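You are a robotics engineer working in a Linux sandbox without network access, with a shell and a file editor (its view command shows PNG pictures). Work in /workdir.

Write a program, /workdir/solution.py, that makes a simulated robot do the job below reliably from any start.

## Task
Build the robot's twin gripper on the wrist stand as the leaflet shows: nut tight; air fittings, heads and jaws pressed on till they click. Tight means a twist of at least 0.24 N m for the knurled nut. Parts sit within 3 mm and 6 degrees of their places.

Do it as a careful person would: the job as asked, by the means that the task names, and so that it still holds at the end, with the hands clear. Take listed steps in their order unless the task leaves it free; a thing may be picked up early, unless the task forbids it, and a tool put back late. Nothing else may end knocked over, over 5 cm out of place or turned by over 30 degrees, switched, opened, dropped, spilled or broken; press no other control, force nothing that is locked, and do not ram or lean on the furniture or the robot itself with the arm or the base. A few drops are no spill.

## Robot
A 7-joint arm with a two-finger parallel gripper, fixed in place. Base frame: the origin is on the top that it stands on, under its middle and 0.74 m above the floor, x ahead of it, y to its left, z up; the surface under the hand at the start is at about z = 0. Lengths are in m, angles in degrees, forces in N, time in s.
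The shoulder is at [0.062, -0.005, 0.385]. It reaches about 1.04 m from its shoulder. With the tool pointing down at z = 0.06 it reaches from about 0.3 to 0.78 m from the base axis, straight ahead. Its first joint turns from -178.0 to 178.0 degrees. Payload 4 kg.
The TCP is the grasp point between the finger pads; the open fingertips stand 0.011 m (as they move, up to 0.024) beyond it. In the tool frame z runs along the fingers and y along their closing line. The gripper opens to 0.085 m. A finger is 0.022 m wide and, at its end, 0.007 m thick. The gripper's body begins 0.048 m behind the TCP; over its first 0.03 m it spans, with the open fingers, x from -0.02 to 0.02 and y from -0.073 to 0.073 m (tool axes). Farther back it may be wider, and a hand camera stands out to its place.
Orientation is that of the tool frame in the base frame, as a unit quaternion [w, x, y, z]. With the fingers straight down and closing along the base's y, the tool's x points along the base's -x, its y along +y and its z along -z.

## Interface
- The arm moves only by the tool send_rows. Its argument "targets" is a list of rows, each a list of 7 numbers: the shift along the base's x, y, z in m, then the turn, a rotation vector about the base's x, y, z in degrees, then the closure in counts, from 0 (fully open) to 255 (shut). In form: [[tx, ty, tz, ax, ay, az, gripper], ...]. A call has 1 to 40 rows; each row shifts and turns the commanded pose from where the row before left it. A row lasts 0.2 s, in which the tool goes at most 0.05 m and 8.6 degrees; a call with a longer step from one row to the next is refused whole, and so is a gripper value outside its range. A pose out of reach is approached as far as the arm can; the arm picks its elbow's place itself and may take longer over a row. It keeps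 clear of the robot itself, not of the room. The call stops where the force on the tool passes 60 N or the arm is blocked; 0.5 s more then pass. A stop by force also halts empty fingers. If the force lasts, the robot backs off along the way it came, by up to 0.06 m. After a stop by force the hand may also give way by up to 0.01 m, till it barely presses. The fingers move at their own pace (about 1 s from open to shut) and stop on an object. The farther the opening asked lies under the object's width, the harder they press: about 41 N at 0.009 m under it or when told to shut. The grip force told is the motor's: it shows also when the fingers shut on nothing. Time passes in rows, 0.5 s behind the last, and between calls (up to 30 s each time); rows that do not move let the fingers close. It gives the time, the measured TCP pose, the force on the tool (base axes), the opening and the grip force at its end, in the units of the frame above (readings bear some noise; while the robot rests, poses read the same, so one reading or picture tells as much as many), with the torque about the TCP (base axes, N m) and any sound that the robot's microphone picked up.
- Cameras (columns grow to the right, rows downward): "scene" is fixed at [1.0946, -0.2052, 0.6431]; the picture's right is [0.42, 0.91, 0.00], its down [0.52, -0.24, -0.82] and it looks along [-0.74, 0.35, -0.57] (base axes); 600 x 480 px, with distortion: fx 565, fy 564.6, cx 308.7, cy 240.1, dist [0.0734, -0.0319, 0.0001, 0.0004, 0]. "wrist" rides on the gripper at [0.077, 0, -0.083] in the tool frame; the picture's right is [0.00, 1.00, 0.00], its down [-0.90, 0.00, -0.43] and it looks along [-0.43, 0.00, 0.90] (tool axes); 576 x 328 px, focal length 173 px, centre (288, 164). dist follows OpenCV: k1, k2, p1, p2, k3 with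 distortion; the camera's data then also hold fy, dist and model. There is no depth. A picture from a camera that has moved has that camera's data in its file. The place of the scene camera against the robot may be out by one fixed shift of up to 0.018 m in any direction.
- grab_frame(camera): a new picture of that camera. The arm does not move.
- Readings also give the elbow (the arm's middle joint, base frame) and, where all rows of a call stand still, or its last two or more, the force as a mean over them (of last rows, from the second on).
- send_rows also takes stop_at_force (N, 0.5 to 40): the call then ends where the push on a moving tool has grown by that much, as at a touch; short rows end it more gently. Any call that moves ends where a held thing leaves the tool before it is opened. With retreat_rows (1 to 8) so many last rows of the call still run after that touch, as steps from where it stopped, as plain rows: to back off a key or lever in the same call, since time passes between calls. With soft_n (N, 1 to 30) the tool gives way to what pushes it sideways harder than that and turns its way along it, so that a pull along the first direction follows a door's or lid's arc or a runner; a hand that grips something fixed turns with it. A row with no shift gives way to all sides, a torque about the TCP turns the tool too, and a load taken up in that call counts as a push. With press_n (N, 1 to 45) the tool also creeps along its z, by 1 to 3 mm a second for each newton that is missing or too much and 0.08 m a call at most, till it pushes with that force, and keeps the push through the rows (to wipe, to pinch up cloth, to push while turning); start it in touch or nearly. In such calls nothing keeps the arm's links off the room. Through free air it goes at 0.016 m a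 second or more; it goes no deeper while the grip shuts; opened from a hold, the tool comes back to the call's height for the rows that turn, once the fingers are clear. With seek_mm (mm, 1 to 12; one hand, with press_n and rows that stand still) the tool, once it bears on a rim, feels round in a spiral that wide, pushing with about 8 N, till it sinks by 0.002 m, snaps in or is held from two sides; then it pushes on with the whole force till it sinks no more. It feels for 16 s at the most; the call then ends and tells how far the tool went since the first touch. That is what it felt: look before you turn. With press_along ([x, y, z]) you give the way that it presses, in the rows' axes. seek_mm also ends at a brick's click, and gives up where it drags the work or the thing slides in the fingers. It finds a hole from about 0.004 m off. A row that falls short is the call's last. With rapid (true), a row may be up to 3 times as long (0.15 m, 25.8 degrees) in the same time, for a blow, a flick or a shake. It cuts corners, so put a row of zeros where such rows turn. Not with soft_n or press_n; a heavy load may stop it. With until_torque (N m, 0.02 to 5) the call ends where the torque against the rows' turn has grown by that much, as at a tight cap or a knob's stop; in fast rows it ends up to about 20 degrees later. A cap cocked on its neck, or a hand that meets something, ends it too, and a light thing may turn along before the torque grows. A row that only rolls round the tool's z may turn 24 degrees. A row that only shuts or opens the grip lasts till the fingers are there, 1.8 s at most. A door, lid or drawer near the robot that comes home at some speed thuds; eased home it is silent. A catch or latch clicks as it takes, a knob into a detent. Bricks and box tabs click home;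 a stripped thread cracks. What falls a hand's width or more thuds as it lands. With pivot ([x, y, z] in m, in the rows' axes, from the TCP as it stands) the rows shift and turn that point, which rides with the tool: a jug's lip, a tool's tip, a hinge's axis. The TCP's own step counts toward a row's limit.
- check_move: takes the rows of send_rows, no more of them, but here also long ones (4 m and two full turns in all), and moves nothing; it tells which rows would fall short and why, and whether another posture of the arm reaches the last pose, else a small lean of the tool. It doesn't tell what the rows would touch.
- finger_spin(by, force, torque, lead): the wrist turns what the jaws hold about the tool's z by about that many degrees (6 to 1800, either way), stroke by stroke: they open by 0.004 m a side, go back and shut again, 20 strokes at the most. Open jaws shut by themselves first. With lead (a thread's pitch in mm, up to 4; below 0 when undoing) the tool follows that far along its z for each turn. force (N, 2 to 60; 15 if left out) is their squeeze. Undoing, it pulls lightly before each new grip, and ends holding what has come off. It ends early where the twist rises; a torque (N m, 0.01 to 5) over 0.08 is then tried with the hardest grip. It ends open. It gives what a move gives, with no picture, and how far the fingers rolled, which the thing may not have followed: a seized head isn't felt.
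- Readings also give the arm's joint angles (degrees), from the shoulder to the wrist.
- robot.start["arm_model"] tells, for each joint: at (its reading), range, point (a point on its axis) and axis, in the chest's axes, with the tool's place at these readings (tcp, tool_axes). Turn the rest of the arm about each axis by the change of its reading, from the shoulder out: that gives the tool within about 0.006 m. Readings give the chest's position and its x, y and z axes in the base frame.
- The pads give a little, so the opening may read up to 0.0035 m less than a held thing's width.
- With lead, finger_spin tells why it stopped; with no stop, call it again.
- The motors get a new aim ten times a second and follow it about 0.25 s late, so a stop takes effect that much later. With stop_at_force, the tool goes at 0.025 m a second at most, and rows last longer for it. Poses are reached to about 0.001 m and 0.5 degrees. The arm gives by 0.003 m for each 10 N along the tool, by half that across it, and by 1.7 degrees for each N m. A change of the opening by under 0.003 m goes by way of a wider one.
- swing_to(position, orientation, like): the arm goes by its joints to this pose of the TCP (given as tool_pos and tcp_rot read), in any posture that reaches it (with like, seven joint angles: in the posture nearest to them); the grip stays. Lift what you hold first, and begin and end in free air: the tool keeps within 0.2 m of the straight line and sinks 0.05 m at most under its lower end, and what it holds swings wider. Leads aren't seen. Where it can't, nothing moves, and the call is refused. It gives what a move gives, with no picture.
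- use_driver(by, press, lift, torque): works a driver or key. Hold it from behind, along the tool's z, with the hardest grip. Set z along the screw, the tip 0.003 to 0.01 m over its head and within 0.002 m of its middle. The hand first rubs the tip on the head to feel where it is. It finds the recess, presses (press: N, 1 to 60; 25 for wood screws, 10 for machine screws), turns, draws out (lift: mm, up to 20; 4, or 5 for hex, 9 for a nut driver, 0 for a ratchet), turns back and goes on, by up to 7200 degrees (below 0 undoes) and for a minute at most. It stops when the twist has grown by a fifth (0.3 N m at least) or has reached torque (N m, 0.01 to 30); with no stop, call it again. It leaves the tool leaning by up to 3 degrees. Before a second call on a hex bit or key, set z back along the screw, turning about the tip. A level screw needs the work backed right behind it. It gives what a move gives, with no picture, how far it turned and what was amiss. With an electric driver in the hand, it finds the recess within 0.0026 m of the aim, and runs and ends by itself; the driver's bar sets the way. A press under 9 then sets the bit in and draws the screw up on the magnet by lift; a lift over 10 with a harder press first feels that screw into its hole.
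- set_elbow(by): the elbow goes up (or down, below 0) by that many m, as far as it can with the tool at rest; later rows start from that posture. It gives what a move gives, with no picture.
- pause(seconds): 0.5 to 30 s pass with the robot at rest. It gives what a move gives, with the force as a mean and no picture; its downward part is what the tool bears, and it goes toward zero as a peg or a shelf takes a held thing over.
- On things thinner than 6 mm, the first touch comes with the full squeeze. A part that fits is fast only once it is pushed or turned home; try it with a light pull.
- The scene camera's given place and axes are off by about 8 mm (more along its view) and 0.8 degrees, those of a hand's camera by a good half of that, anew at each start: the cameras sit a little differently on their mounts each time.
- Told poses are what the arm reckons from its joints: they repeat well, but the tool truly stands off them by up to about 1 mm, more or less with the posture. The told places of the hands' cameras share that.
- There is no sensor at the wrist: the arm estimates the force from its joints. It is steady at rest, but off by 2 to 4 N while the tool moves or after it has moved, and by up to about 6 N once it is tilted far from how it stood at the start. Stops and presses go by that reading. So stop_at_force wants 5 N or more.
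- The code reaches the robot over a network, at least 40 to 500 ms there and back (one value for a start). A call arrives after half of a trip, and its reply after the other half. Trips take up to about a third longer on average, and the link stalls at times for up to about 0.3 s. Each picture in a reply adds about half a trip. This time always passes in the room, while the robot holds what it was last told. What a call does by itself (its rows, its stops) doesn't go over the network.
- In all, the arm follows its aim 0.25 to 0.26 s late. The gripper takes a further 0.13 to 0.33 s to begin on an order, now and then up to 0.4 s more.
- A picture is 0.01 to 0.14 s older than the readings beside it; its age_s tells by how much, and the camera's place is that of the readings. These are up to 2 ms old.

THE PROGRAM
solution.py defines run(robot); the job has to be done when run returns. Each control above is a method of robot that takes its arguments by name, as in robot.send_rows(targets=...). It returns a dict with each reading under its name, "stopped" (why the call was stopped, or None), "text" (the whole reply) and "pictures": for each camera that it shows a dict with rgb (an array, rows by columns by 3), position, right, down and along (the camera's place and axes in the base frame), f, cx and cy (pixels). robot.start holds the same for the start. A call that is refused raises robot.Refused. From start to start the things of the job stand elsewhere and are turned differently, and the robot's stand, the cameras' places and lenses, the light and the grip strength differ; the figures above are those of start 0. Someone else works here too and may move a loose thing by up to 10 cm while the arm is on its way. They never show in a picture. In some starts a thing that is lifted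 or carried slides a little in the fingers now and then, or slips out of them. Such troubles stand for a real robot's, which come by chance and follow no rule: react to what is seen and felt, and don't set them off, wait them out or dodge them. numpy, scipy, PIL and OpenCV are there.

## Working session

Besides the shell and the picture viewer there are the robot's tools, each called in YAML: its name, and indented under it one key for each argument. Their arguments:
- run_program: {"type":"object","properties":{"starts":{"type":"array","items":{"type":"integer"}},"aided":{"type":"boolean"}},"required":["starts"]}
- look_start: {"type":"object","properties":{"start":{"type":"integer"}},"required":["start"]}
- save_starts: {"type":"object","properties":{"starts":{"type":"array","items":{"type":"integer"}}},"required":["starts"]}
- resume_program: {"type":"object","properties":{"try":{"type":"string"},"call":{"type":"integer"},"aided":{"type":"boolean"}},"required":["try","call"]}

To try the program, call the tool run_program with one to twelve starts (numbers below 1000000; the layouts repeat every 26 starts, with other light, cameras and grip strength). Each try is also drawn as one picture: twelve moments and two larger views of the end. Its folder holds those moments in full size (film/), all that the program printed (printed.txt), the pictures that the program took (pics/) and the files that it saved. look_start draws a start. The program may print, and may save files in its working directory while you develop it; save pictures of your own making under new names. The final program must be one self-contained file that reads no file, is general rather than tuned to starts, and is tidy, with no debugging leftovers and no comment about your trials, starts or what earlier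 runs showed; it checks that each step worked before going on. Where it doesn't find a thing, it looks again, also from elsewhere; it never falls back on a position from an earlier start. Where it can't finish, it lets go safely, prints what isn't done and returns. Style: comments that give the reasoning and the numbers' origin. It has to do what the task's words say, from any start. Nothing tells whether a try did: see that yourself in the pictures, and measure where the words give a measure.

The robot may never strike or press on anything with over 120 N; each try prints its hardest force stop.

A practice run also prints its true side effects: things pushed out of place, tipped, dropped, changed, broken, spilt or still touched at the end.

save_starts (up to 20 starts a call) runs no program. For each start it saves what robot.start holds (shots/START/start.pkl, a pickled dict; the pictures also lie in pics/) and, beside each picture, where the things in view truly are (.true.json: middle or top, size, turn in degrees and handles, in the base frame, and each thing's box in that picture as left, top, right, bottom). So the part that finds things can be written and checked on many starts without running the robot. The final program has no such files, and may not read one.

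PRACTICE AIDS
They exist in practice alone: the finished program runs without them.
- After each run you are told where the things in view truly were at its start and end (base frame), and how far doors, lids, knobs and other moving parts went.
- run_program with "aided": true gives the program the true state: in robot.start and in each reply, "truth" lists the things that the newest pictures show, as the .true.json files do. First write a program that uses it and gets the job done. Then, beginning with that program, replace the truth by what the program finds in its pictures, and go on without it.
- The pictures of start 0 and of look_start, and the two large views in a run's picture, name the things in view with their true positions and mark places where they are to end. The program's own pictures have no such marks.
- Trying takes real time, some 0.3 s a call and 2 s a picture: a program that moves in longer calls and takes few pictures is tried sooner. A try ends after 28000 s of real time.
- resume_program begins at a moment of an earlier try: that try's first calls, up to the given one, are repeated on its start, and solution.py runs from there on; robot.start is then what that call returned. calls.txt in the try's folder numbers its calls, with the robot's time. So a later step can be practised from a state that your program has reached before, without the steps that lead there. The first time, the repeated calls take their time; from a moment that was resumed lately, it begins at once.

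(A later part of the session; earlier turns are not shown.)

run_program:
  starts: [180,181,182,183,184,185,186,200]
  aided: true

```text
start 180: the program ran to its end; ended at 1655 s after 838 calls; force stops 0; side effects: none; picture: runs/027_start180/film.png
truly, at the start (base frame, m): thick dowel middle [0.653, 0.12, 0.016], turned 1.0 degrees; thin dowel middle [0.736, 0.243, 0.016], turned -168.0 degrees; carrier bar middle [0.166, 0.267, 0.011], turned -2.0 degrees; thick washer middle [0.581, 0.203, 0.005], turned 0.0 degrees; knurled nut middle [0.373, 0.286, 0.011], turned -176.0 degrees; air fitting middle [0.879, 0.24, 0.019], turned -69.0 degrees; air fitting middle [0.625, 0.033, 0.019], turned 132.0 degrees; blue gripper head middle [0.396, 0.013, 0.028], turned -92.0 degrees; black vee jaw middle [0.17, 0.088, 0.022], turned 43.0 degrees; black vee jaw middle [0.289, 0.17, 0.022], turned 125.0 degrees; orange gripper head middle [0.505, 0.054, 0.028], turned 78.0 degrees; white vee jaw middle [0.568, 0.121, 0.022], turned 54.0 degrees; white vee jaw middle [0.514, 0.301, 0.022], turned 132.0 degrees; leaflet middle [0.507, 0.498, 0.133], turned -2.0 degrees
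truly, at the end (base frame, m): thick dowel middle [0.419, 0.195, 0.063], turned 4.0 degrees; thin dowel middle [0.481, 0.195, 0.063], turned 23.0 degrees; carrier bar middle [0.45, 0.196, 0.071], turned 0.0 degrees; thick washer middle [0.45, 0.196, 0.077], turned 4.0 degrees; knurled nut middle [0.45, 0.195, 0.093], turned 160.0 degrees; air fitting middle [0.563, 0.195, 0.081], turned 104.0 degrees; air fitting middle [0.337, 0.196, 0.081], turned 0.0 degrees; blue gripper head middle [0.381, 0.196, 0.1], turned 180.0 degrees; black vee jaw middle [0.382, 0.224, 0.138], turned 0.0 degrees; black vee jaw middle [0.381, 0.168, 0.138], turned 180.0 degrees; orange gripper head middle [0.519, 0.195, 0.1], turned 180.0 degrees; white vee jaw middle [0.519, 0.223, 0.138], turned -180.0 degrees; white vee jaw middle [0.519, 0.167, 0.138], turned 180.0 degrees; dowel holder middle [0.72, 0.3, 0.008], turned 0.0 degrees; leaflet middle [0.507, 0.498, 0.133], turned -2.0 degrees
Trying again: the thin dowel slipped out of the fingers.
Trying again: the thin dowel was hemmed in.
Trying again: the thin dowel was hemmed in.
Trying again: the air fitting slipped out of the fingers.
Trying again: the air fitting slipped out of the fingers.
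Trying again: the air fitting slipped out of the fingers.
Trying again: the air fitting slipped out of the fingers.
Trying again: the blue gripper head slipped out of the fingers.
Trying again: the blue gripper head slipped out of the fingers.
Trying again: the orange gripper head slipped out of the fingers.
calls 838 t 1655 cpu 218 seated 13 catches 8 unheard 0

start 181: the program ran to its end; ended at 984 s after 383 calls; force stops 0; side effects: none; picture: runs/027_start181/film.png
truly, at the start (base frame, m): thick dowel middle [0.712, 0.121, 0.016], turned -1.0 degrees; thin dowel middle [0.489, 0.419, 0.016], turned -122.0 degrees; carrier bar middle [0.916, 0.188, 0.011], turned -158.0 degrees; thick washer middle [0.512, 0.32, 0.005], turned -39.0 degrees; knurled nut middle [0.516, 0.102, 0.011], turned 146.0 degrees; air fitting middle [0.204, 0.247, 0.019], turned -39.0 degrees; air fitting middle [0.452, 0.234, 0.019], turned 31.0 degrees; blue gripper head middle [0.851, -0.002, 0.028], turned -136.0 degrees; black vee jaw middle [0.619, 0.101, 0.022], turned -75.0 degrees; black vee jaw middle [0.756, 0.209, 0.022], turned 35.0 degrees; orange gripper head middle [0.365, 0.25, 0.028], turned 140.0 degrees; white vee jaw middle [0.44, 0.18, 0.022], turned 132.0 degrees; white vee jaw middle [0.288, 0.327, 0.022], turned -80.0 degrees; leaflet middle [0.493, -0.089, 0.133], turned -179.0 degrees
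truly, at the end (base frame, m): thick dowel middle [0.581, 0.205, 0.063], turned -37.0 degrees; thin dowel middle [0.519, 0.205, 0.063], turned -143.0 degrees; carrier bar middle [0.55, 0.205, 0.071], turned 180.0 degrees; thick washer middle [0.55, 0.205, 0.077], turned -51.0 degrees; knurled nut middle [0.55, 0.205, 0.093], turned 146.0 degrees; air fitting middle [0.437, 0.205, 0.081], turned -60.0 degrees; blue gripper head middle [0.619, 0.205, 0.1], turned 180.0 degrees; black vee jaw middle [0.619, 0.233, 0.138], turned 0.0 degrees; black vee jaw middle [0.619, 0.177, 0.138], turned 0.0 degrees; orange gripper head middle [0.481, 0.205, 0.1], turned 180.0 degrees; white vee jaw middle [0.481, 0.233, 0.138], turned 180.0 degrees; white vee jaw middle [0.481, 0.177, 0.138], turned 0.0 degrees; dowel holder middle [0.28, 0.1, 0.008], turned -180.0 degrees; leaflet middle [0.493, -0.089, 0.133], turned -179.0 degrees
Trying again: the carrier bar slipped out of the fingers.
calls 383 t 984 cpu 154 seated 13 catches 8 unheard 0

start 182: the program ran to its end; ended at 672 s after 279 calls; force stops 0; side effects: none; picture: runs/027_start182/film.png
truly, at the start (base frame, m): thick dowel middle [0.715, 0.086, 0.016], turned 179.0 degrees; thin dowel middle [0.703, 0.368, 0.016], turned -119.0 degrees; carrier bar middle [0.133, 0.252, 0.011], turned 1.0 degrees; thick washer middle [0.4, 0.022, 0.005], turned -21.0 degrees; knurled nut middle [0.169, 0.317, 0.011], turned -33.0 degrees; air fitting middle [0.586, 0.322, 0.019], turned 140.0 degrees; air fitting middle [0.747, 0.151, 0.019], turned -22.0 degrees; blue gripper head middle [0.306, 0.139, 0.028], turned -101.0 degrees; black vee jaw middle [0.511, 0.328, 0.022], turned -102.0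 degrees; black vee jaw middle [0.052, 0.323, 0.022], turned -125.0 degrees; orange gripper head middle [0.413, 0.09, 0.028], turned 74.0 degrees; white vee jaw middle [0.578, 0.059, 0.022], turned 15.0 degrees; white vee jaw middle [0.603, 0.189, 0.022], turned 89.0 degrees; leaflet middle [0.44, 0.485, 0.133], turned 2.0 degrees
truly, at the end (base frame, m): thick dowel middle [0.419, 0.195, 0.063], turned -168.0 degrees; thin dowel middle [0.641, 0.305, 0.021], turned -139.0 degrees; carrier bar middle [0.133, 0.252, 0.011], turned 1.0 degrees; thick washer middle [0.4, 0.022, 0.005], turned -21.0 degrees; knurled nut middle [0.169, 0.317, 0.011], turned -33.0 degrees; air fitting middle [0.586, 0.322, 0.019], turned 140.0 degrees; air fitting middle [0.747, 0.151, 0.019], turned -22.0 degrees; blue gripper head middle [0.306, 0.139, 0.028], turned -101.0 degrees; black vee jaw middle [0.511, 0.328, 0.022], turned -102.0 degrees; black vee jaw middle [0.052, 0.323, 0.022], turned -125.0 degrees; orange gripper head middle [0.474, 0.095, 0.028], turned 71.0 degrees; white vee jaw middle [0.578, 0.059, 0.022], turned 15.0 degrees; white vee jaw middle [0.603, 0.189, 0.022], turned 89.0 degrees; dowel holder middle [0.72, 0.3, 0.008], turned 0.0 degrees; leaflet middle [0.44, 0.485, 0.133], turned 2.0 degrees
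Trying again: the thin dowel slipped out of the fingers.
FAIL Stuck('the thin dowel is nowhere to be seen')
calls 279 t 672 cpu 266 seated 1 catches 0 unheard 0

start 183: the program ran to its end; ended at 1073 s after 487 calls; force stops 0; side effects: none; picture: runs/027_start183/film.png
truly, at the start (base frame, m): thick dowel middle [0.617, 0.356, 0.016], turned -133.0 degrees; thin dowel middle [0.891, 0.239, 0.016], turned 101.0 degrees; carrier bar middle [0.273, 0.363, 0.011], turned -10.0 degrees; thick washer middle [0.673, 0.072, 0.005], turned -19.0 degrees; knurled nut middle [0.449, 0.132, 0.011], turned 137.0 degrees; air fitting middle [0.889, 0.428, 0.019], turned 38.0 degrees; air fitting middle [0.601, 0.253, 0.019], turned -167.0 degrees; blue gripper head middle [0.162, 0.219, 0.028], turned -4.0 degrees; black vee jaw middle [0.263, 0.213, 0.022], turned -88.0 degrees; black vee jaw middle [0.345, 0.211, 0.022], turned 62.0 degrees; orange gripper head middle [0.594, 0.164, 0.028], turned -5.0 degrees; white vee jaw middle [0.557, 0.327, 0.022], turned -168.0 degrees; white vee jaw middle [0.684, 0.26, 0.022], turned 93.0 degrees
truly, at the end (base frame, m): thin dowel middle [0.531, 0.245, 0.063], turned 71.0 degrees; carrier bar middle [0.501, 0.245, 0.071], turned 0.0 degrees; thick washer middle [0.5, 0.245, 0.077], turned 1.0 degrees; knurled nut middle [0.5, 0.245, 0.093], turned 136.0 degrees; air fitting middle [0.614, 0.244, 0.081], turned 45.0 degrees; air fitting middle [0.388, 0.245, 0.081], turned 135.0 degrees; blue gripper head middle [0.432, 0.245, 0.1], turned 0.0 degrees; black vee jaw middle [0.432, 0.273, 0.138], turned 0.0 degrees; black vee jaw middle [0.431, 0.217, 0.138], turned 0.0 degrees; orange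 gripper head middle [0.57, 0.244, 0.1], turned 0.0 degrees; white vee jaw middle [0.569, 0.216, 0.138], turned 180.0 degrees; white vee jaw middle [0.57, 0.272, 0.138], turned -180.0 degrees; dowel holder middle [0.77, 0.35, 0.008], turned 0.0 degrees; leaflet middle [0.542, 0.539, 0.133], turned 4.0 degrees
Trying again: the air fitting slipped out of the fingers.
Trying again: the air fitting slipped out of the fingers.
Trying again: the air fitting slipped out of the fingers.
Trying again: the air fitting isn't where it was seen.
calls 487 t 1073 cpu 137 seated 13 catches 8 unheard 0

start 184: the program ran to its end; ended at 1482 s after 726 calls; force stops 0; side effects: none; picture: runs/027_start184/film.png
truly, at the start (base frame, m): thick dowel middle [0.72, 0.272, 0.016], turned -117.0 degrees; thin dowel middle [0.586, 0.487, 0.016], turned 24.0 degrees; carrier bar middle [-0.04, 0.402, 0.011], turned 142.0 degrees; thick washer middle [0.531, 0.123, 0.005], turned 126.0 degrees; knurled nut middle [0.204, 0.382, 0.011], turned -45.0 degrees; air fitting middle [0.498, 0.189, 0.019], turned 176.0 degrees; air fitting middle [0.435, 0.198, 0.019], turned -63.0 degrees; blue gripper head middle [0.155, 0.13, 0.028], turned 39.0 degrees; black vee jaw middle [0.202, 0.294, 0.022], turned -64.0 degrees; black vee jaw middle [0.134, 0.311, 0.022], turned -18.0 degrees; orange gripper head middle [0.326, 0.078, 0.028], turned 19.0 degrees; white vee jaw middle [0.394, 0.329, 0.022], turned 129.0 degrees; white vee jaw middle [0.738, 0.207, 0.022], turned -108.0 degrees; leaflet middle [0.32, 0.53, 0.133], turned -1.0 degrees
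truly, at the end (base frame, m): thick dowel middle [0.269, 0.245, 0.063], turned -76.0 degrees; thin dowel middle [0.331, 0.245, 0.063], turned 28.0 degrees; carrier bar middle [0.3, 0.245, 0.071], turned 0.0 degrees; thick washer middle [0.301, 0.245, 0.077], turned 162.0 degrees; knurled nut middle [0.3, 0.245, 0.093], turned -86.0 degrees; air fitting middle [0.413, 0.245, 0.081], turned -178.0 degrees; air fitting middle [0.187, 0.245, 0.081], turned 0.0 degrees; blue gripper head middle [0.231, 0.245, 0.1], turned 180.0 degrees; black vee jaw middle [0.231, 0.217, 0.138], turned 0.0 degrees; black vee jaw middle [0.231, 0.273, 0.138], turned 0.0 degrees; orange gripper head middle [0.369, 0.245, 0.1], turned 180.0 degrees; white vee jaw middle [0.369, 0.217, 0.138], turned 180.0 degrees; white vee jaw middle [0.369, 0.273, 0.138], turned 0.0 degrees; dowel holder middle [0.57, 0.35, 0.008], turned 0.0 degrees; leaflet middle [0.32, 0.53, 0.133], turned -1.0 degrees
Trying again: the thick dowel slipped out of the fingers.
Trying again: the thick dowel isn't where it was seen.
Trying again: the thick dowel slipped out of the fingers.
Trying again: the air fitting slipped out of the fingers.
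Trying again: the white vee jaw slipped out of the fingers.
Trying again: the air fitting was hemmed in.
Trying again: the air fitting was hemmed in.
Trying again: the air fitting was hemmed in.
Trying again: the air fitting was hemmed in.
Trying again: the grasp on the air fitting failed.
Trying again: the orange gripper head slipped out of the fingers.
Trying again: the white vee jaw slipped out of the fingers.
calls 726 t 1482 cpu 230 seated 13 catches 8 unheard 0

start 185: the program ran to its end; ended at 892 s after 370 calls; force stops 0; side effects: none; picture: runs/027_start185/film.png
truly, at the start (base frame, m): thick dowel middle [0.565, -0.211, 0.016], turned 135.0 degrees; thin dowel middle [0.746, 0.037, 0.016], turned 121.0 degrees; carrier bar middle [0.015, -0.165, 0.011], turned -11.0 degrees; thick washer middle [0.271, -0.295, 0.005], turned -34.0 degrees; knurled nut middle [0.526, -0.097, 0.011], turned -82.0 degrees; air fitting middle [0.762, -0.113, 0.019], turned -131.0 degrees; air fitting middle [0.611, -0.27, 0.019], turned 175.0 degrees; blue gripper head middle [0.479, -0.022, 0.028], turned -102.0 degrees; black vee jaw middle [0.29, -0.043, 0.022], turned 112.0 degrees; black vee jaw middle [0.205, -0.231, 0.022], turned 131.0 degrees; orange gripper head middle [0.399, -0.299, 0.028], turned -174.0 degrees; white vee jaw middle [0.6, -0.166, 0.022], turned -75.0 degrees; white vee jaw middle [0.813, -0.152, 0.022], turned 8.0 degrees
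truly, at the end (base frame, m): thick dowel middle [0.369, -0.155, 0.063], turned 132.0 degrees; thin dowel middle [0.431, -0.155, 0.063], turned 86.0 degrees; carrier bar middle [0.399, -0.155, 0.071], turned 0.0 degrees; thick washer middle [0.4, -0.155, 0.077], turned 27.0 degrees; knurled nut middle [0.4, -0.155, 0.093], turned -103.0 degrees; air fitting middle [0.512, -0.155, 0.081], turned -141.0 degrees; air fitting middle [0.286, -0.155, 0.081], turned -180.0 degrees; blue gripper head middle [0.33, -0.155, 0.1], turned 180.0 degrees; black vee jaw middle [0.33, -0.183, 0.138], turned 0.0 degrees; black vee jaw middle [0.331, -0.127, 0.138], turned 180.0 degrees; orange gripper head middle [0.468, -0.155, 0.1], turned 179.0 degrees; white vee jaw middle [0.468, -0.183, 0.138], turned 180.0 degrees; white vee jaw middle [0.469, -0.127, 0.138], turned -1.0 degrees; dowel holder middle [0.67, -0.05, 0.008], turned 0.0 degrees; leaflet middle [0.35, 0.152, 0.133], turned 3.0 degrees
Trying again: the thin dowel slipped out of the fingers.
Trying again: the carrier bar slipped out of the fingers.
calls 370 t 892 cpu 126 seated 13 catches 8 unheard 0

start 186: the program ran to its end; ended at 921 s after 425 calls; force stops 0; side effects: none; picture: runs/027_start186/film.png
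truly, at the start (base frame, m): thick dowel middle [0.438, -0.221, 0.016], turned -32.0 degrees; thin dowel middle [0.532, -0.062, 0.016], turned -174.0 degrees; carrier bar middle [0.35, 0.151, 0.011], turned 128.0 degrees; thick washer middle [0.302, -0.11, 0.005], turned -11.0 degrees; knurled nut middle [0.307, -0.214, 0.011], turned -171.0 degrees; air fitting middle [0.615, -0.225, 0.019], turned 53.0 degrees; air fitting middle [0.579, -0.346, 0.019], turned -6.0 degrees; blue gripper head middle [0.233, -0.031, 0.028], turned -63.0 degrees; black vee jaw middle [0.577, -0.02, 0.022], turned -80.0 degrees; black vee jaw middle [0.253, 0.346, 0.022], turned 112.0 degrees; orange gripper head middle [0.791, -0.467, 0.028], turned -12.0 degrees; white vee jaw middle [0.526, 0.012, 0.022], turned 43.0 degrees; white vee jaw middle [0.888, -0.314, 0.022], turned 164.0 degrees; leaflet middle [0.59, 0.176, 0.133], turned -43.0 degrees
truly, at the end (base frame, m): thin dowel middle [0.478, -0.131, 0.063], turned -177.0 degrees; carrier bar middle [0.457, -0.109, 0.071], turned -45.0 degrees; thick washer middle [0.456, -0.109, 0.077], turned -4.0 degrees; knurled nut middle [0.456, -0.11, 0.093], turned -165.0 degrees; air fitting middle [0.377, -0.029, 0.081], turned 77.0 degrees; air fitting middle [0.536, -0.189, 0.081], turned 12.0 degrees; blue gripper head middle [0.408, -0.06, 0.1], turned -45.0 degrees; black vee jaw middle [0.388, -0.08, 0.138], turned -45.0 degrees; black vee jaw middle [0.428, -0.04, 0.138], turned 135.0 degrees; orange gripper head middle [0.505, -0.158, 0.1], turned 135.0 degrees; white vee jaw middle [0.485, -0.178, 0.138], turned -45.0 degrees; white vee jaw middle [0.525, -0.138, 0.138], turned 135.0 degrees; dowel holder middle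 [0.721, -0.226, 0.008], turned -45.0 degrees; leaflet middle [0.61, 0.197, 0.133], turned -44.0 degrees
Trying again: the thick dowel slipped out of the fingers.
Trying again: the carrier bar slipped out of the fingers.
Trying again: the blue gripper head slipped out of the fingers.
Trying again: the white vee jaw slipped out of the fingers.
calls 425 t 921 cpu 134 seated 13 catches 8 unheard 0

start 200: the program ran to its end; ended at 1666 s after 910 calls; force stops 0; side effects: none; picture: runs/027_start200/film.png
truly, at the start (base frame, m): thick dowel middle [0.507, -0.465, 0.016], turned 6.0 degrees; thin dowel middle [0.356, -0.254, 0.016], turned 107.0 degrees; carrier bar middle [0.367, 0.132, 0.011], turned 12.0 degrees; thick washer middle [0.215, -0.488, 0.005], turned 100.0 degrees; knurled nut middle [0.273, -0.405, 0.011], turned -83.0 degrees; air fitting middle [0.21, -0.439, 0.019], turned 54.0 degrees; air fitting middle [0.184, -0.546, 0.019], turned 173.0 degrees; blue gripper head middle [0.271, -0.053, 0.028], turned 35.0 degrees; black vee jaw middle [0.421, -0.116, 0.022], turned 171.0 degrees; black vee jaw middle [0.231, 0.213, 0.022], turned 169.0 degrees; orange gripper head middle [0.096, -0.169, 0.028], turned 83.0 degrees; white vee jaw middle [0.408, -0.303, 0.022], turned 160.0 degrees; white vee jaw middle [0.289, -0.631, 0.022], turned 3.0 degrees; leaflet middle [0.559, -0.192, 0.133], turned -92.0 degrees; dowel holder middle [0.35, -0.47, 0.008], turned -90.0 degrees
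truly, at the end (base frame, m): thick dowel middle [0.245, -0.169, 0.063], turned 50.0 degrees; thin dowel middle [0.245, -0.231, 0.063], turned 91.0 degrees; carrier bar middle [0.245, -0.2, 0.071], turned -91.0 degrees; thick washer middle [0.245, -0.2, 0.077], turned 135.0 degrees; knurled nut middle [0.245, -0.2, 0.093], turned -76.0 degrees; air fitting middle [0.246, -0.087, 0.081], turned -168.0 degrees; air fitting middle [0.244, -0.313, 0.081], turned -168.0 degrees; blue gripper head middle [0.246, -0.131, 0.1], turned 89.0 degrees; black vee jaw middle [0.218, -0.131, 0.138], turned 89.0 degrees; black vee jaw middle [0.274, -0.131, 0.138], turned 89.0 degrees; orange gripper head middle [0.245, -0.269, 0.1], turned 90.0 degrees; white vee jaw middle [0.217, -0.269, 0.138], turned 89.0 degrees; white vee jaw middle [0.273, -0.269, 0.138], turned 90.0 degrees; dowel holder middle [0.35, -0.47, 0.008], turned -90.0 degrees; leaflet middle [0.58, -0.2, 0.133], turned -97.0 degrees
Trying again: the orange gripper head slipped out of the fingers.
Trying again: the carrier bar slipped out of the fingers.
Trying again: the knurled nut slipped out of the fingers.
Trying again: the air fitting slipped out of the fingers.
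Trying again: the air fitting isn't where it was seen.
Trying again: the blue gripper head isn't where it was seen.
Trying again: the black vee jaw slipped out of the fingers.
Trying again: the black vee jaw won't go into its seat.
Trying again: the black vee jaw won't go into its seat.
Trying again: the black vee jaw won't go into its seat.
Trying again: the black vee jaw won't go into its seat.
Trying again: the black vee jaw slipped out of the fingers.
Trying again: the black vee jaw won't go into its seat.
Trying again: the black vee jaw slipped out of the fingers.
Trying again: the black vee jaw isn't where it was seen.
Trying again: the grasp on the black vee jaw failed.
Trying again: the black vee jaw isn't where it was seen.
calls 910 t 1666 cpu 231 seated 13 catches 8 unheard 0
```

```bash
cd /workdir; ls; wc -l src/*.py; cat cfg.json; python summ.py 027 | head -150
```

```text
build.sh
cfg.json
col.py
core.py
dev.py
ed.py
fitlib.py
kin.py
m1.py
m2.py
m3.py
m4.py
pics
runs
shots
solution.py
src
start0
summ.py
t1.py
t10.py
t11.py
t12.py
t13.py
t14.py
t15.py
t16.py
t17.py
t18.py
t19.py
t2.py
t20.py
t21.py
t22.py
t3.py
t4.py
t5.py
t6.py
t7.py
t8.py
t9.py
tools.py
v
   102 src/10_geometry.py
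    75 src/15_colours.py
   236 src/20_shapes.py
   248 src/30_vision.py
   152 src/35_things.py
   168 src/40_arm.py
   403 src/50_world.py
   162 src/60_room.py
   254 src/65_holds.py
   102 src/67_slides.py
   247 src/70_scout.py
   413 src/80_fitter.py
    12 src/90_run.py
    98 src/t_full.py
    20 src/t_post.py
    21 src/t_pull.py
    29 src/t_pull2.py
    32 src/t_snap.py
    19 src/t_survey.py
  2793 total
{"cap":4000,"drop":0.35,"notight":0}
027_start180 | [50 108s] DROP thin dowel; rec v17 #0 [755, 241, 6] up0.0  e[0.1, 0.8, 0.0]; [81 163s] thin dowel was hemmed in.; [88 179s] DROP air fitting; [90 183s] thin dowel was hemmed in.; rec v28 #0 None; rec v33 #1 [750, 268, 6] up0.0  e[0.2, -0.1, 0.0]; grasped v45 black jaw sh0.43 e[-0.6, 0.1, -0.1]; [281 712s] DROP air fitting; rec v65 #0 [597, 74, 8] up0.0  e[0.3, -0.9, 0.2]; [310 765s] DROP air fitting; rec v71 #0 [126, 347, 8] up0.0  e[0.9, 0.9, 0.2]; grasped v73 air fitting sh0.5 e[2.3, 0.9, 0.4]; held v74 air fitting  [3.5, -0.9, 0.2] 0.56/0.65 e[-1.4, -0.3, 2.8]; [386 872s] DROP air fitting; rec v85 #0 [690, 78, 8] up0.0  e[-0.1, 1.1, 0.2]; rec v91 #0 [621, 100, 8] up0.0  e[0.4, -0.4, 0.2]; [505 1053s] DROP blue head; rec v104 #0 [245, 80, 21] up0.0  e[0.2, 0.5, 0.0]; [572 1174s] DROP blue head; rec v113 #0 [419, 68, 0] up1.0  e[-0.2, 0.5, -0.5]; held v120 orange head SLID [3.3, -0.0, -3.2] 0.42/0.68 e[0.5, -0.2, -0.2]; [622 1261s] DROP orange head; [630 1271s] POP orange head; rec v128 #0 None; rec v132 #1 [619, 132, 21] up0.0  e[0.2, 0.0, 0.0]; grasped v134 orange head sh0.65 e[-1.3, 1.6, -0.5]; [762 1521s] pressed black jaw -0.0; [836 1652s] pressed white jaw 0.3
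027_start181 | [89 220s] DROP carrier bar; rec v28 #0 None; rec v31 #1 [852, 212, 0] up1.0  e[0.0, 0.1, -0.4]; grasped v46 air fitting sh0.43 e[-0.3, 0.1, -0.4]; rec v68 #0 [751, 216, 0] up1.0  e[-0.4, 0.2, 0.0]; [332 898s] pressed black jaw 0.3; [372 965s] hard white jaw; [381 981s] pressed white jaw 0.2
027_start182 | rec v23 #0 None; rec v30 #1 None; rec v34 #2 [715, 85, 0] up1.0  e[0.2, -0.8, 0.0]; rec v45 #0 [703, 368, 0] up1.0  e[0.2, -0.2, 0.0]; [166 396s] DROP thin dowel; rec v55 #0 None; rec v62 #1 None; rec v69 #2 None; rec v76 #3 None; rec v83 #4 None; [279 672s] FAIL Traceback (most recent call last):
027_start183 | held v15 thin dowel SLID [5.1, 0.3, 1.6] 0.72/0.86 e[-0.6, 0.0, -5.8]; held v16 thin dowel SLID [7.3, 0.6, 3.8] 0.58/0.9 e[-0.2, 0.0, -7.6]; [74 160s] pressed thin dowel -0.4; [87 210s] DROP air fitting; rec v36 #0 [514, 27, 8] up0.0  e[0.4, 0.1, 0.2]; [184 553s] DROP air fitting; rec v42 #0 [488, 52, 8] up0.0  e[0.5, 0.2, 0.2]; [251 668s] DROP air fitting; rec v52 #0 [717, 344, 15] up1.0 TILT e[0.7, 0.3, -1.3]; [276 714s] DROP air fitting; rec v58 #0 [699, 312, 8] up0.0  e[0.1, 0.3, 0.2]; [301 761s] DROP air fitting; [323 795s] air fitting isn't where it was seen.; rec v65 #0 [496, 105, 8] up0.0  e[-0.5, 0.0, 0.2]; [441 997s] pressed black jaw 0.3; [485 1070s] pressed white jaw 0.3
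027_start184 | [73 157s] DROP thick dowel; rec v20 #0 [416, 309, 8] up0.0  e[0.8, -0.1, 0.0]; [93 193s] thick dowel isn't where it was seen.; [103 215s] DROP thick dowel; rec v27 #0 [452, 48, 8] up0.0  e[0.2, -0.3, 0.0]; held v47 carrier bar SLID [4.4, 1.2, 0.4] 0.43/0.69 e[-0.3, -0.3, -0.0]; [299 739s] DROP air fitting; rec v63 #0 [356, 197, 17] up0.04 TILT e[0.9, 0.1, -0.7]; [324 788s] DROP white jaw; rec v69 #0 [281, 393, 9] up0.0  e[0.5, -0.1, 0.0]; [358 845s] air fitting was hemmed in.; [373 877s] hard orange head; [375 880s] air fitting was hemmed in.; [386 910s] air fitting was hemmed in.; rec v79 #0 [358, 198, 17] up0.02 TILT e[0.8, -0.7, -0.7]; [412 972s] air fitting was hemmed in.; rec v83 #0 [440, 139, 8] up0.0  e[1.3, -0.1, 0.2]; [440 1020s] grasp on the air fitting failed.; rec v88 #0 [463, 158, 8] up0.0  e[0.4, -0.3, 0.2]; [557 1201s] DROP orange head; rec v109 #0 [568, 198, 0] up1.0  e[-0.4, -0.2, -0.5]; [637 1326s] pressed black jaw 0.1; [705 1440s] DROP white jaw; rec v135 #0 [370, 273, 118] up1.0 TILT e[-0.0, -0.2, -0.2]; [723 1479s] pressed white jaw 0.4
027_start185 | [54 123s] DROP thin dowel; rec v17 #0 [647, -58, 16] up1.0 TILT e[-0.3, 0.6, -0.5]; held v24 carrier bar SLID [-0.5, 0.1, 6.7] 0.27/0.78 e[0.6, -0.6, -0.7]; [110 237s] DROP carrier bar; rec v30 #0 [373, -298, 40] up0.97 TILT e[0.6, -0.3, -0.8]; rec v38 #0 [272, -295, 0] up1.0  e[0.6, -0.1, 0.1]; [275 734s] hard orange head; [326 818s] pressed black jaw -0.0; [368 888s] pressed white jaw 0.3
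027_start186 | [40 90s] DROP thick dowel; rec v13 #0 [445, -197, 8] up0.0  e[-0.8, 0.2, 0.0]; [120 230s] DROP carrier bar; rec v30 #0 [430, 21, 0] up1.0  e[0.3, -0.1, -0.4]; [248 629s] DROP blue head; rec v58 #0 [408, -60, 73] up1.0 TILT e[-0.7, -0.2, -0.2]; [269 666s] pressed blue head -0.1; held v65 orange head SLID [3.8, 0.0, -3.4] 0.47/0.74 e[-0.3, -0.6, -0.5]; held v66 orange head SLID [3.8, -0.3, -3.5] 0.5/0.79 e[-0.6, -0.2, -0.9]; [360 809s] pressed black jaw 0.2; [379 838s] DROP white jaw; rec v82 #0 [486, -178, 118] up1.0 TILT e[-0.3, -0.2, -0.2]; [395 873s] pressed white jaw 0.1; [423 918s] pressed white jaw 0.3
027_start200 | grasped v17 blue head sh0.7 e[-1.3, 1.6, -1.0]; held v18 blue head  [0.3, -0.0, 0.3] 0.69/0.69 e[0.3, 2.2, -0.8]; [71 147s] DROP blue head; [82 168s] DROP orange head; rec v24 #0 [-15, -244, 55] up-1.0  e[-0.3, 0.7, -0.4]; [143 277s] DROP carrier bar; rec v33 #0 [362, 13, 0] up1.0  e[-0.8, 0.1, -0.4]; [201 392s] DROP knurled nut; rec v47 #0 [272, -383, 0] up1.0  e[-0.6, 0.3, 0.1]; [251 646s] DROP air fitting; rec v58 #0 [282, -234, 10] up0.99 TILT e[-0.3, 0.5, -0.2]; [296 739s] air fitting isn't where it was seen.; rec v65 #0 [383, 138, 8] up0.0  e[-1.2, -0.6, 0.2]; grasped v67 air fitting sh0.66 e[-2.0, -0.4, 0.3]; [365 843s] blue gripper head isn't where it was seen.; [443 958s] DROP black jaw; rec v91 #0 [280, -160, 24] up-0.03 TILT e[-0.6, -0.0, -0.7]; [495 1051s] hard black jaw; [504 1063s] hard black jaw; held v96 black jaw  [1.1, -0.3, -0.1] 0.81/0.82 e[-0.9, 2.0, -0.4]; [513 1075s] hard black jaw; held v97 black jaw  [0.5, -0.2, -0.0] 0.82/0.82 e[-1.1, 1.7, 0.1]; [522 1087s] hard black jaw; [523 1088s] black vee jaw won't go into its seat.; held v98 black jaw  [0.1, 0.1, 0.1] 0.74/0.76 e[0.1, 2.3, 0.2]; [547 1126s] hard black jaw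; [556 1138s] hard black jaw; [565 1150s] hard black jaw; [574 1162s] hard black jaw; [575 1163s] black vee jaw won't go into its seat.; held v105 black jaw  [0.2, 0.0, 0.5] 0.64/0.66 e[-1.1, 1.9, -0.2]; [598 1198s] hard black jaw; [607 1209s] hard black jaw; [616 1221s] hard black jaw; [625 1232s] hard black jaw; [626 1234s] black vee jaw won't go into its seat.; grasped v114 black jaw sh0.66 e[-0.4, 2.1, -0.1]; held v115 black jaw  [0.4, -0.1, 0.2] 0.7/0.7 e[-2.1, 0.6, -0.5]; [649 1269s] hard black jaw; [658 1280s] hard black jaw; held v117 black jaw  [0.5, -0.1, 0.3] 0.66/0.67 e[-2.0, -0.2, -0.1]; [667 1292s] hard black jaw; held v118 black jaw  [0.6, -0.2, 1.0] 0.63/0.65 e[-2.1, 0.0, -1.1]; [676 1304s] hard black jaw; [677 1306s] black vee jaw won't go into its seat.; held v119 black jaw  [0.1, 0.0, -0.0] 0.68/0.66 e[-0.5, 2.2, 0.4]; [700 1340s] hard black jaw; [701 1341s] DROP black jaw; rec v126 #0 [215, -131, 126] up1.0 TILT e[-3.1, -0.1, -0.7]; grasped v128 black jaw sh0.64 e[-2.0, 0.4, -0.2]; [727 1385s] hard black jaw; held v130 black jaw  [-0.1, -0.0, 0.7] 0.63/0.62 e[-2.0, 0.3, -0.6]; [736 1396s] hard black jaw; [745 1408s] hard black jaw; [754 1420s] hard black jaw; [755 1422s] black vee jaw won't go into its seat.; held v133 black jaw  [-0.4, 0.1, 0.4] 0.67/0.66 e[-0.3, 2.0, -0.3]; [779 1458s] DROP black jaw; rec v140 #0 [209, -137, 164] up-0.67 TILT e[6.3, -5.2, 0.2]; [795 1487s] black vee jaw isn't where it was seen.; [805 1505s] grasp on the black vee jaw failed.; rec v146 #0 [296, -78, 0] up1.0  e[-0.5, 0.1, 0.0]; [842 1567s] black vee jaw isn't where it was seen.; [908 1663s] pressed white jaw -0.1
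thick dowel          grasp share min 0.52 med 0.75 err 0.5 | held min 0.64 err 0.7 | seat 0.78 | height min 0.72 med 0.78
thin dowel           grasp share min 0.64 med 0.72 err 0.4 | held min 0.58 err 0.4 | seat 0.73 | height min 0.72 med 0.81
air fitting          grasp share min 0.43 med 0.69 err 0.6 | held min 0.55 err 0.5 | seat 0.68 | height min 0.63 med 0.81
thick washer         grasp share min 0.71 med 0.77 err 0.6 | held min 0.62 err 0.4 | seat 0.76 | height min 0.81 med 0.83
black vee jaw        grasp share min 0.43 med 0.70 err 0.6 | held min 0.54 err 1.5 | seat 0.67 | height min 0.78 med 0.92
carrier bar          grasp share min 0.65 med 0.78 err 0.6 | held min 0.27 err 0.7 | seat 0.83 | height min 0.72 med 0.85
knurled nut          grasp share min 0.75 med 0.85 err 0.9 | held min 0.73 err 0.4 | seat 0.73 | height min 0.84 med 0.87
blue gripper head    grasp share min 0.49 med 0.67 err 0.8 | held min 0.42 err 0.7 | seat 0.79 | height min 0.72 med 0.81
orange gripper head  grasp share min 0.59 med 0.70 err 0.6 | held min 0.42 err 0.6 | seat 0.75 | height min 0.75 med 0.85
white vee jaw        grasp share min 0.69 med 0.82 err 0.6 | held min 0.66 err 0.6 | seat 0.70 | height min 0.85 med 0.93
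```

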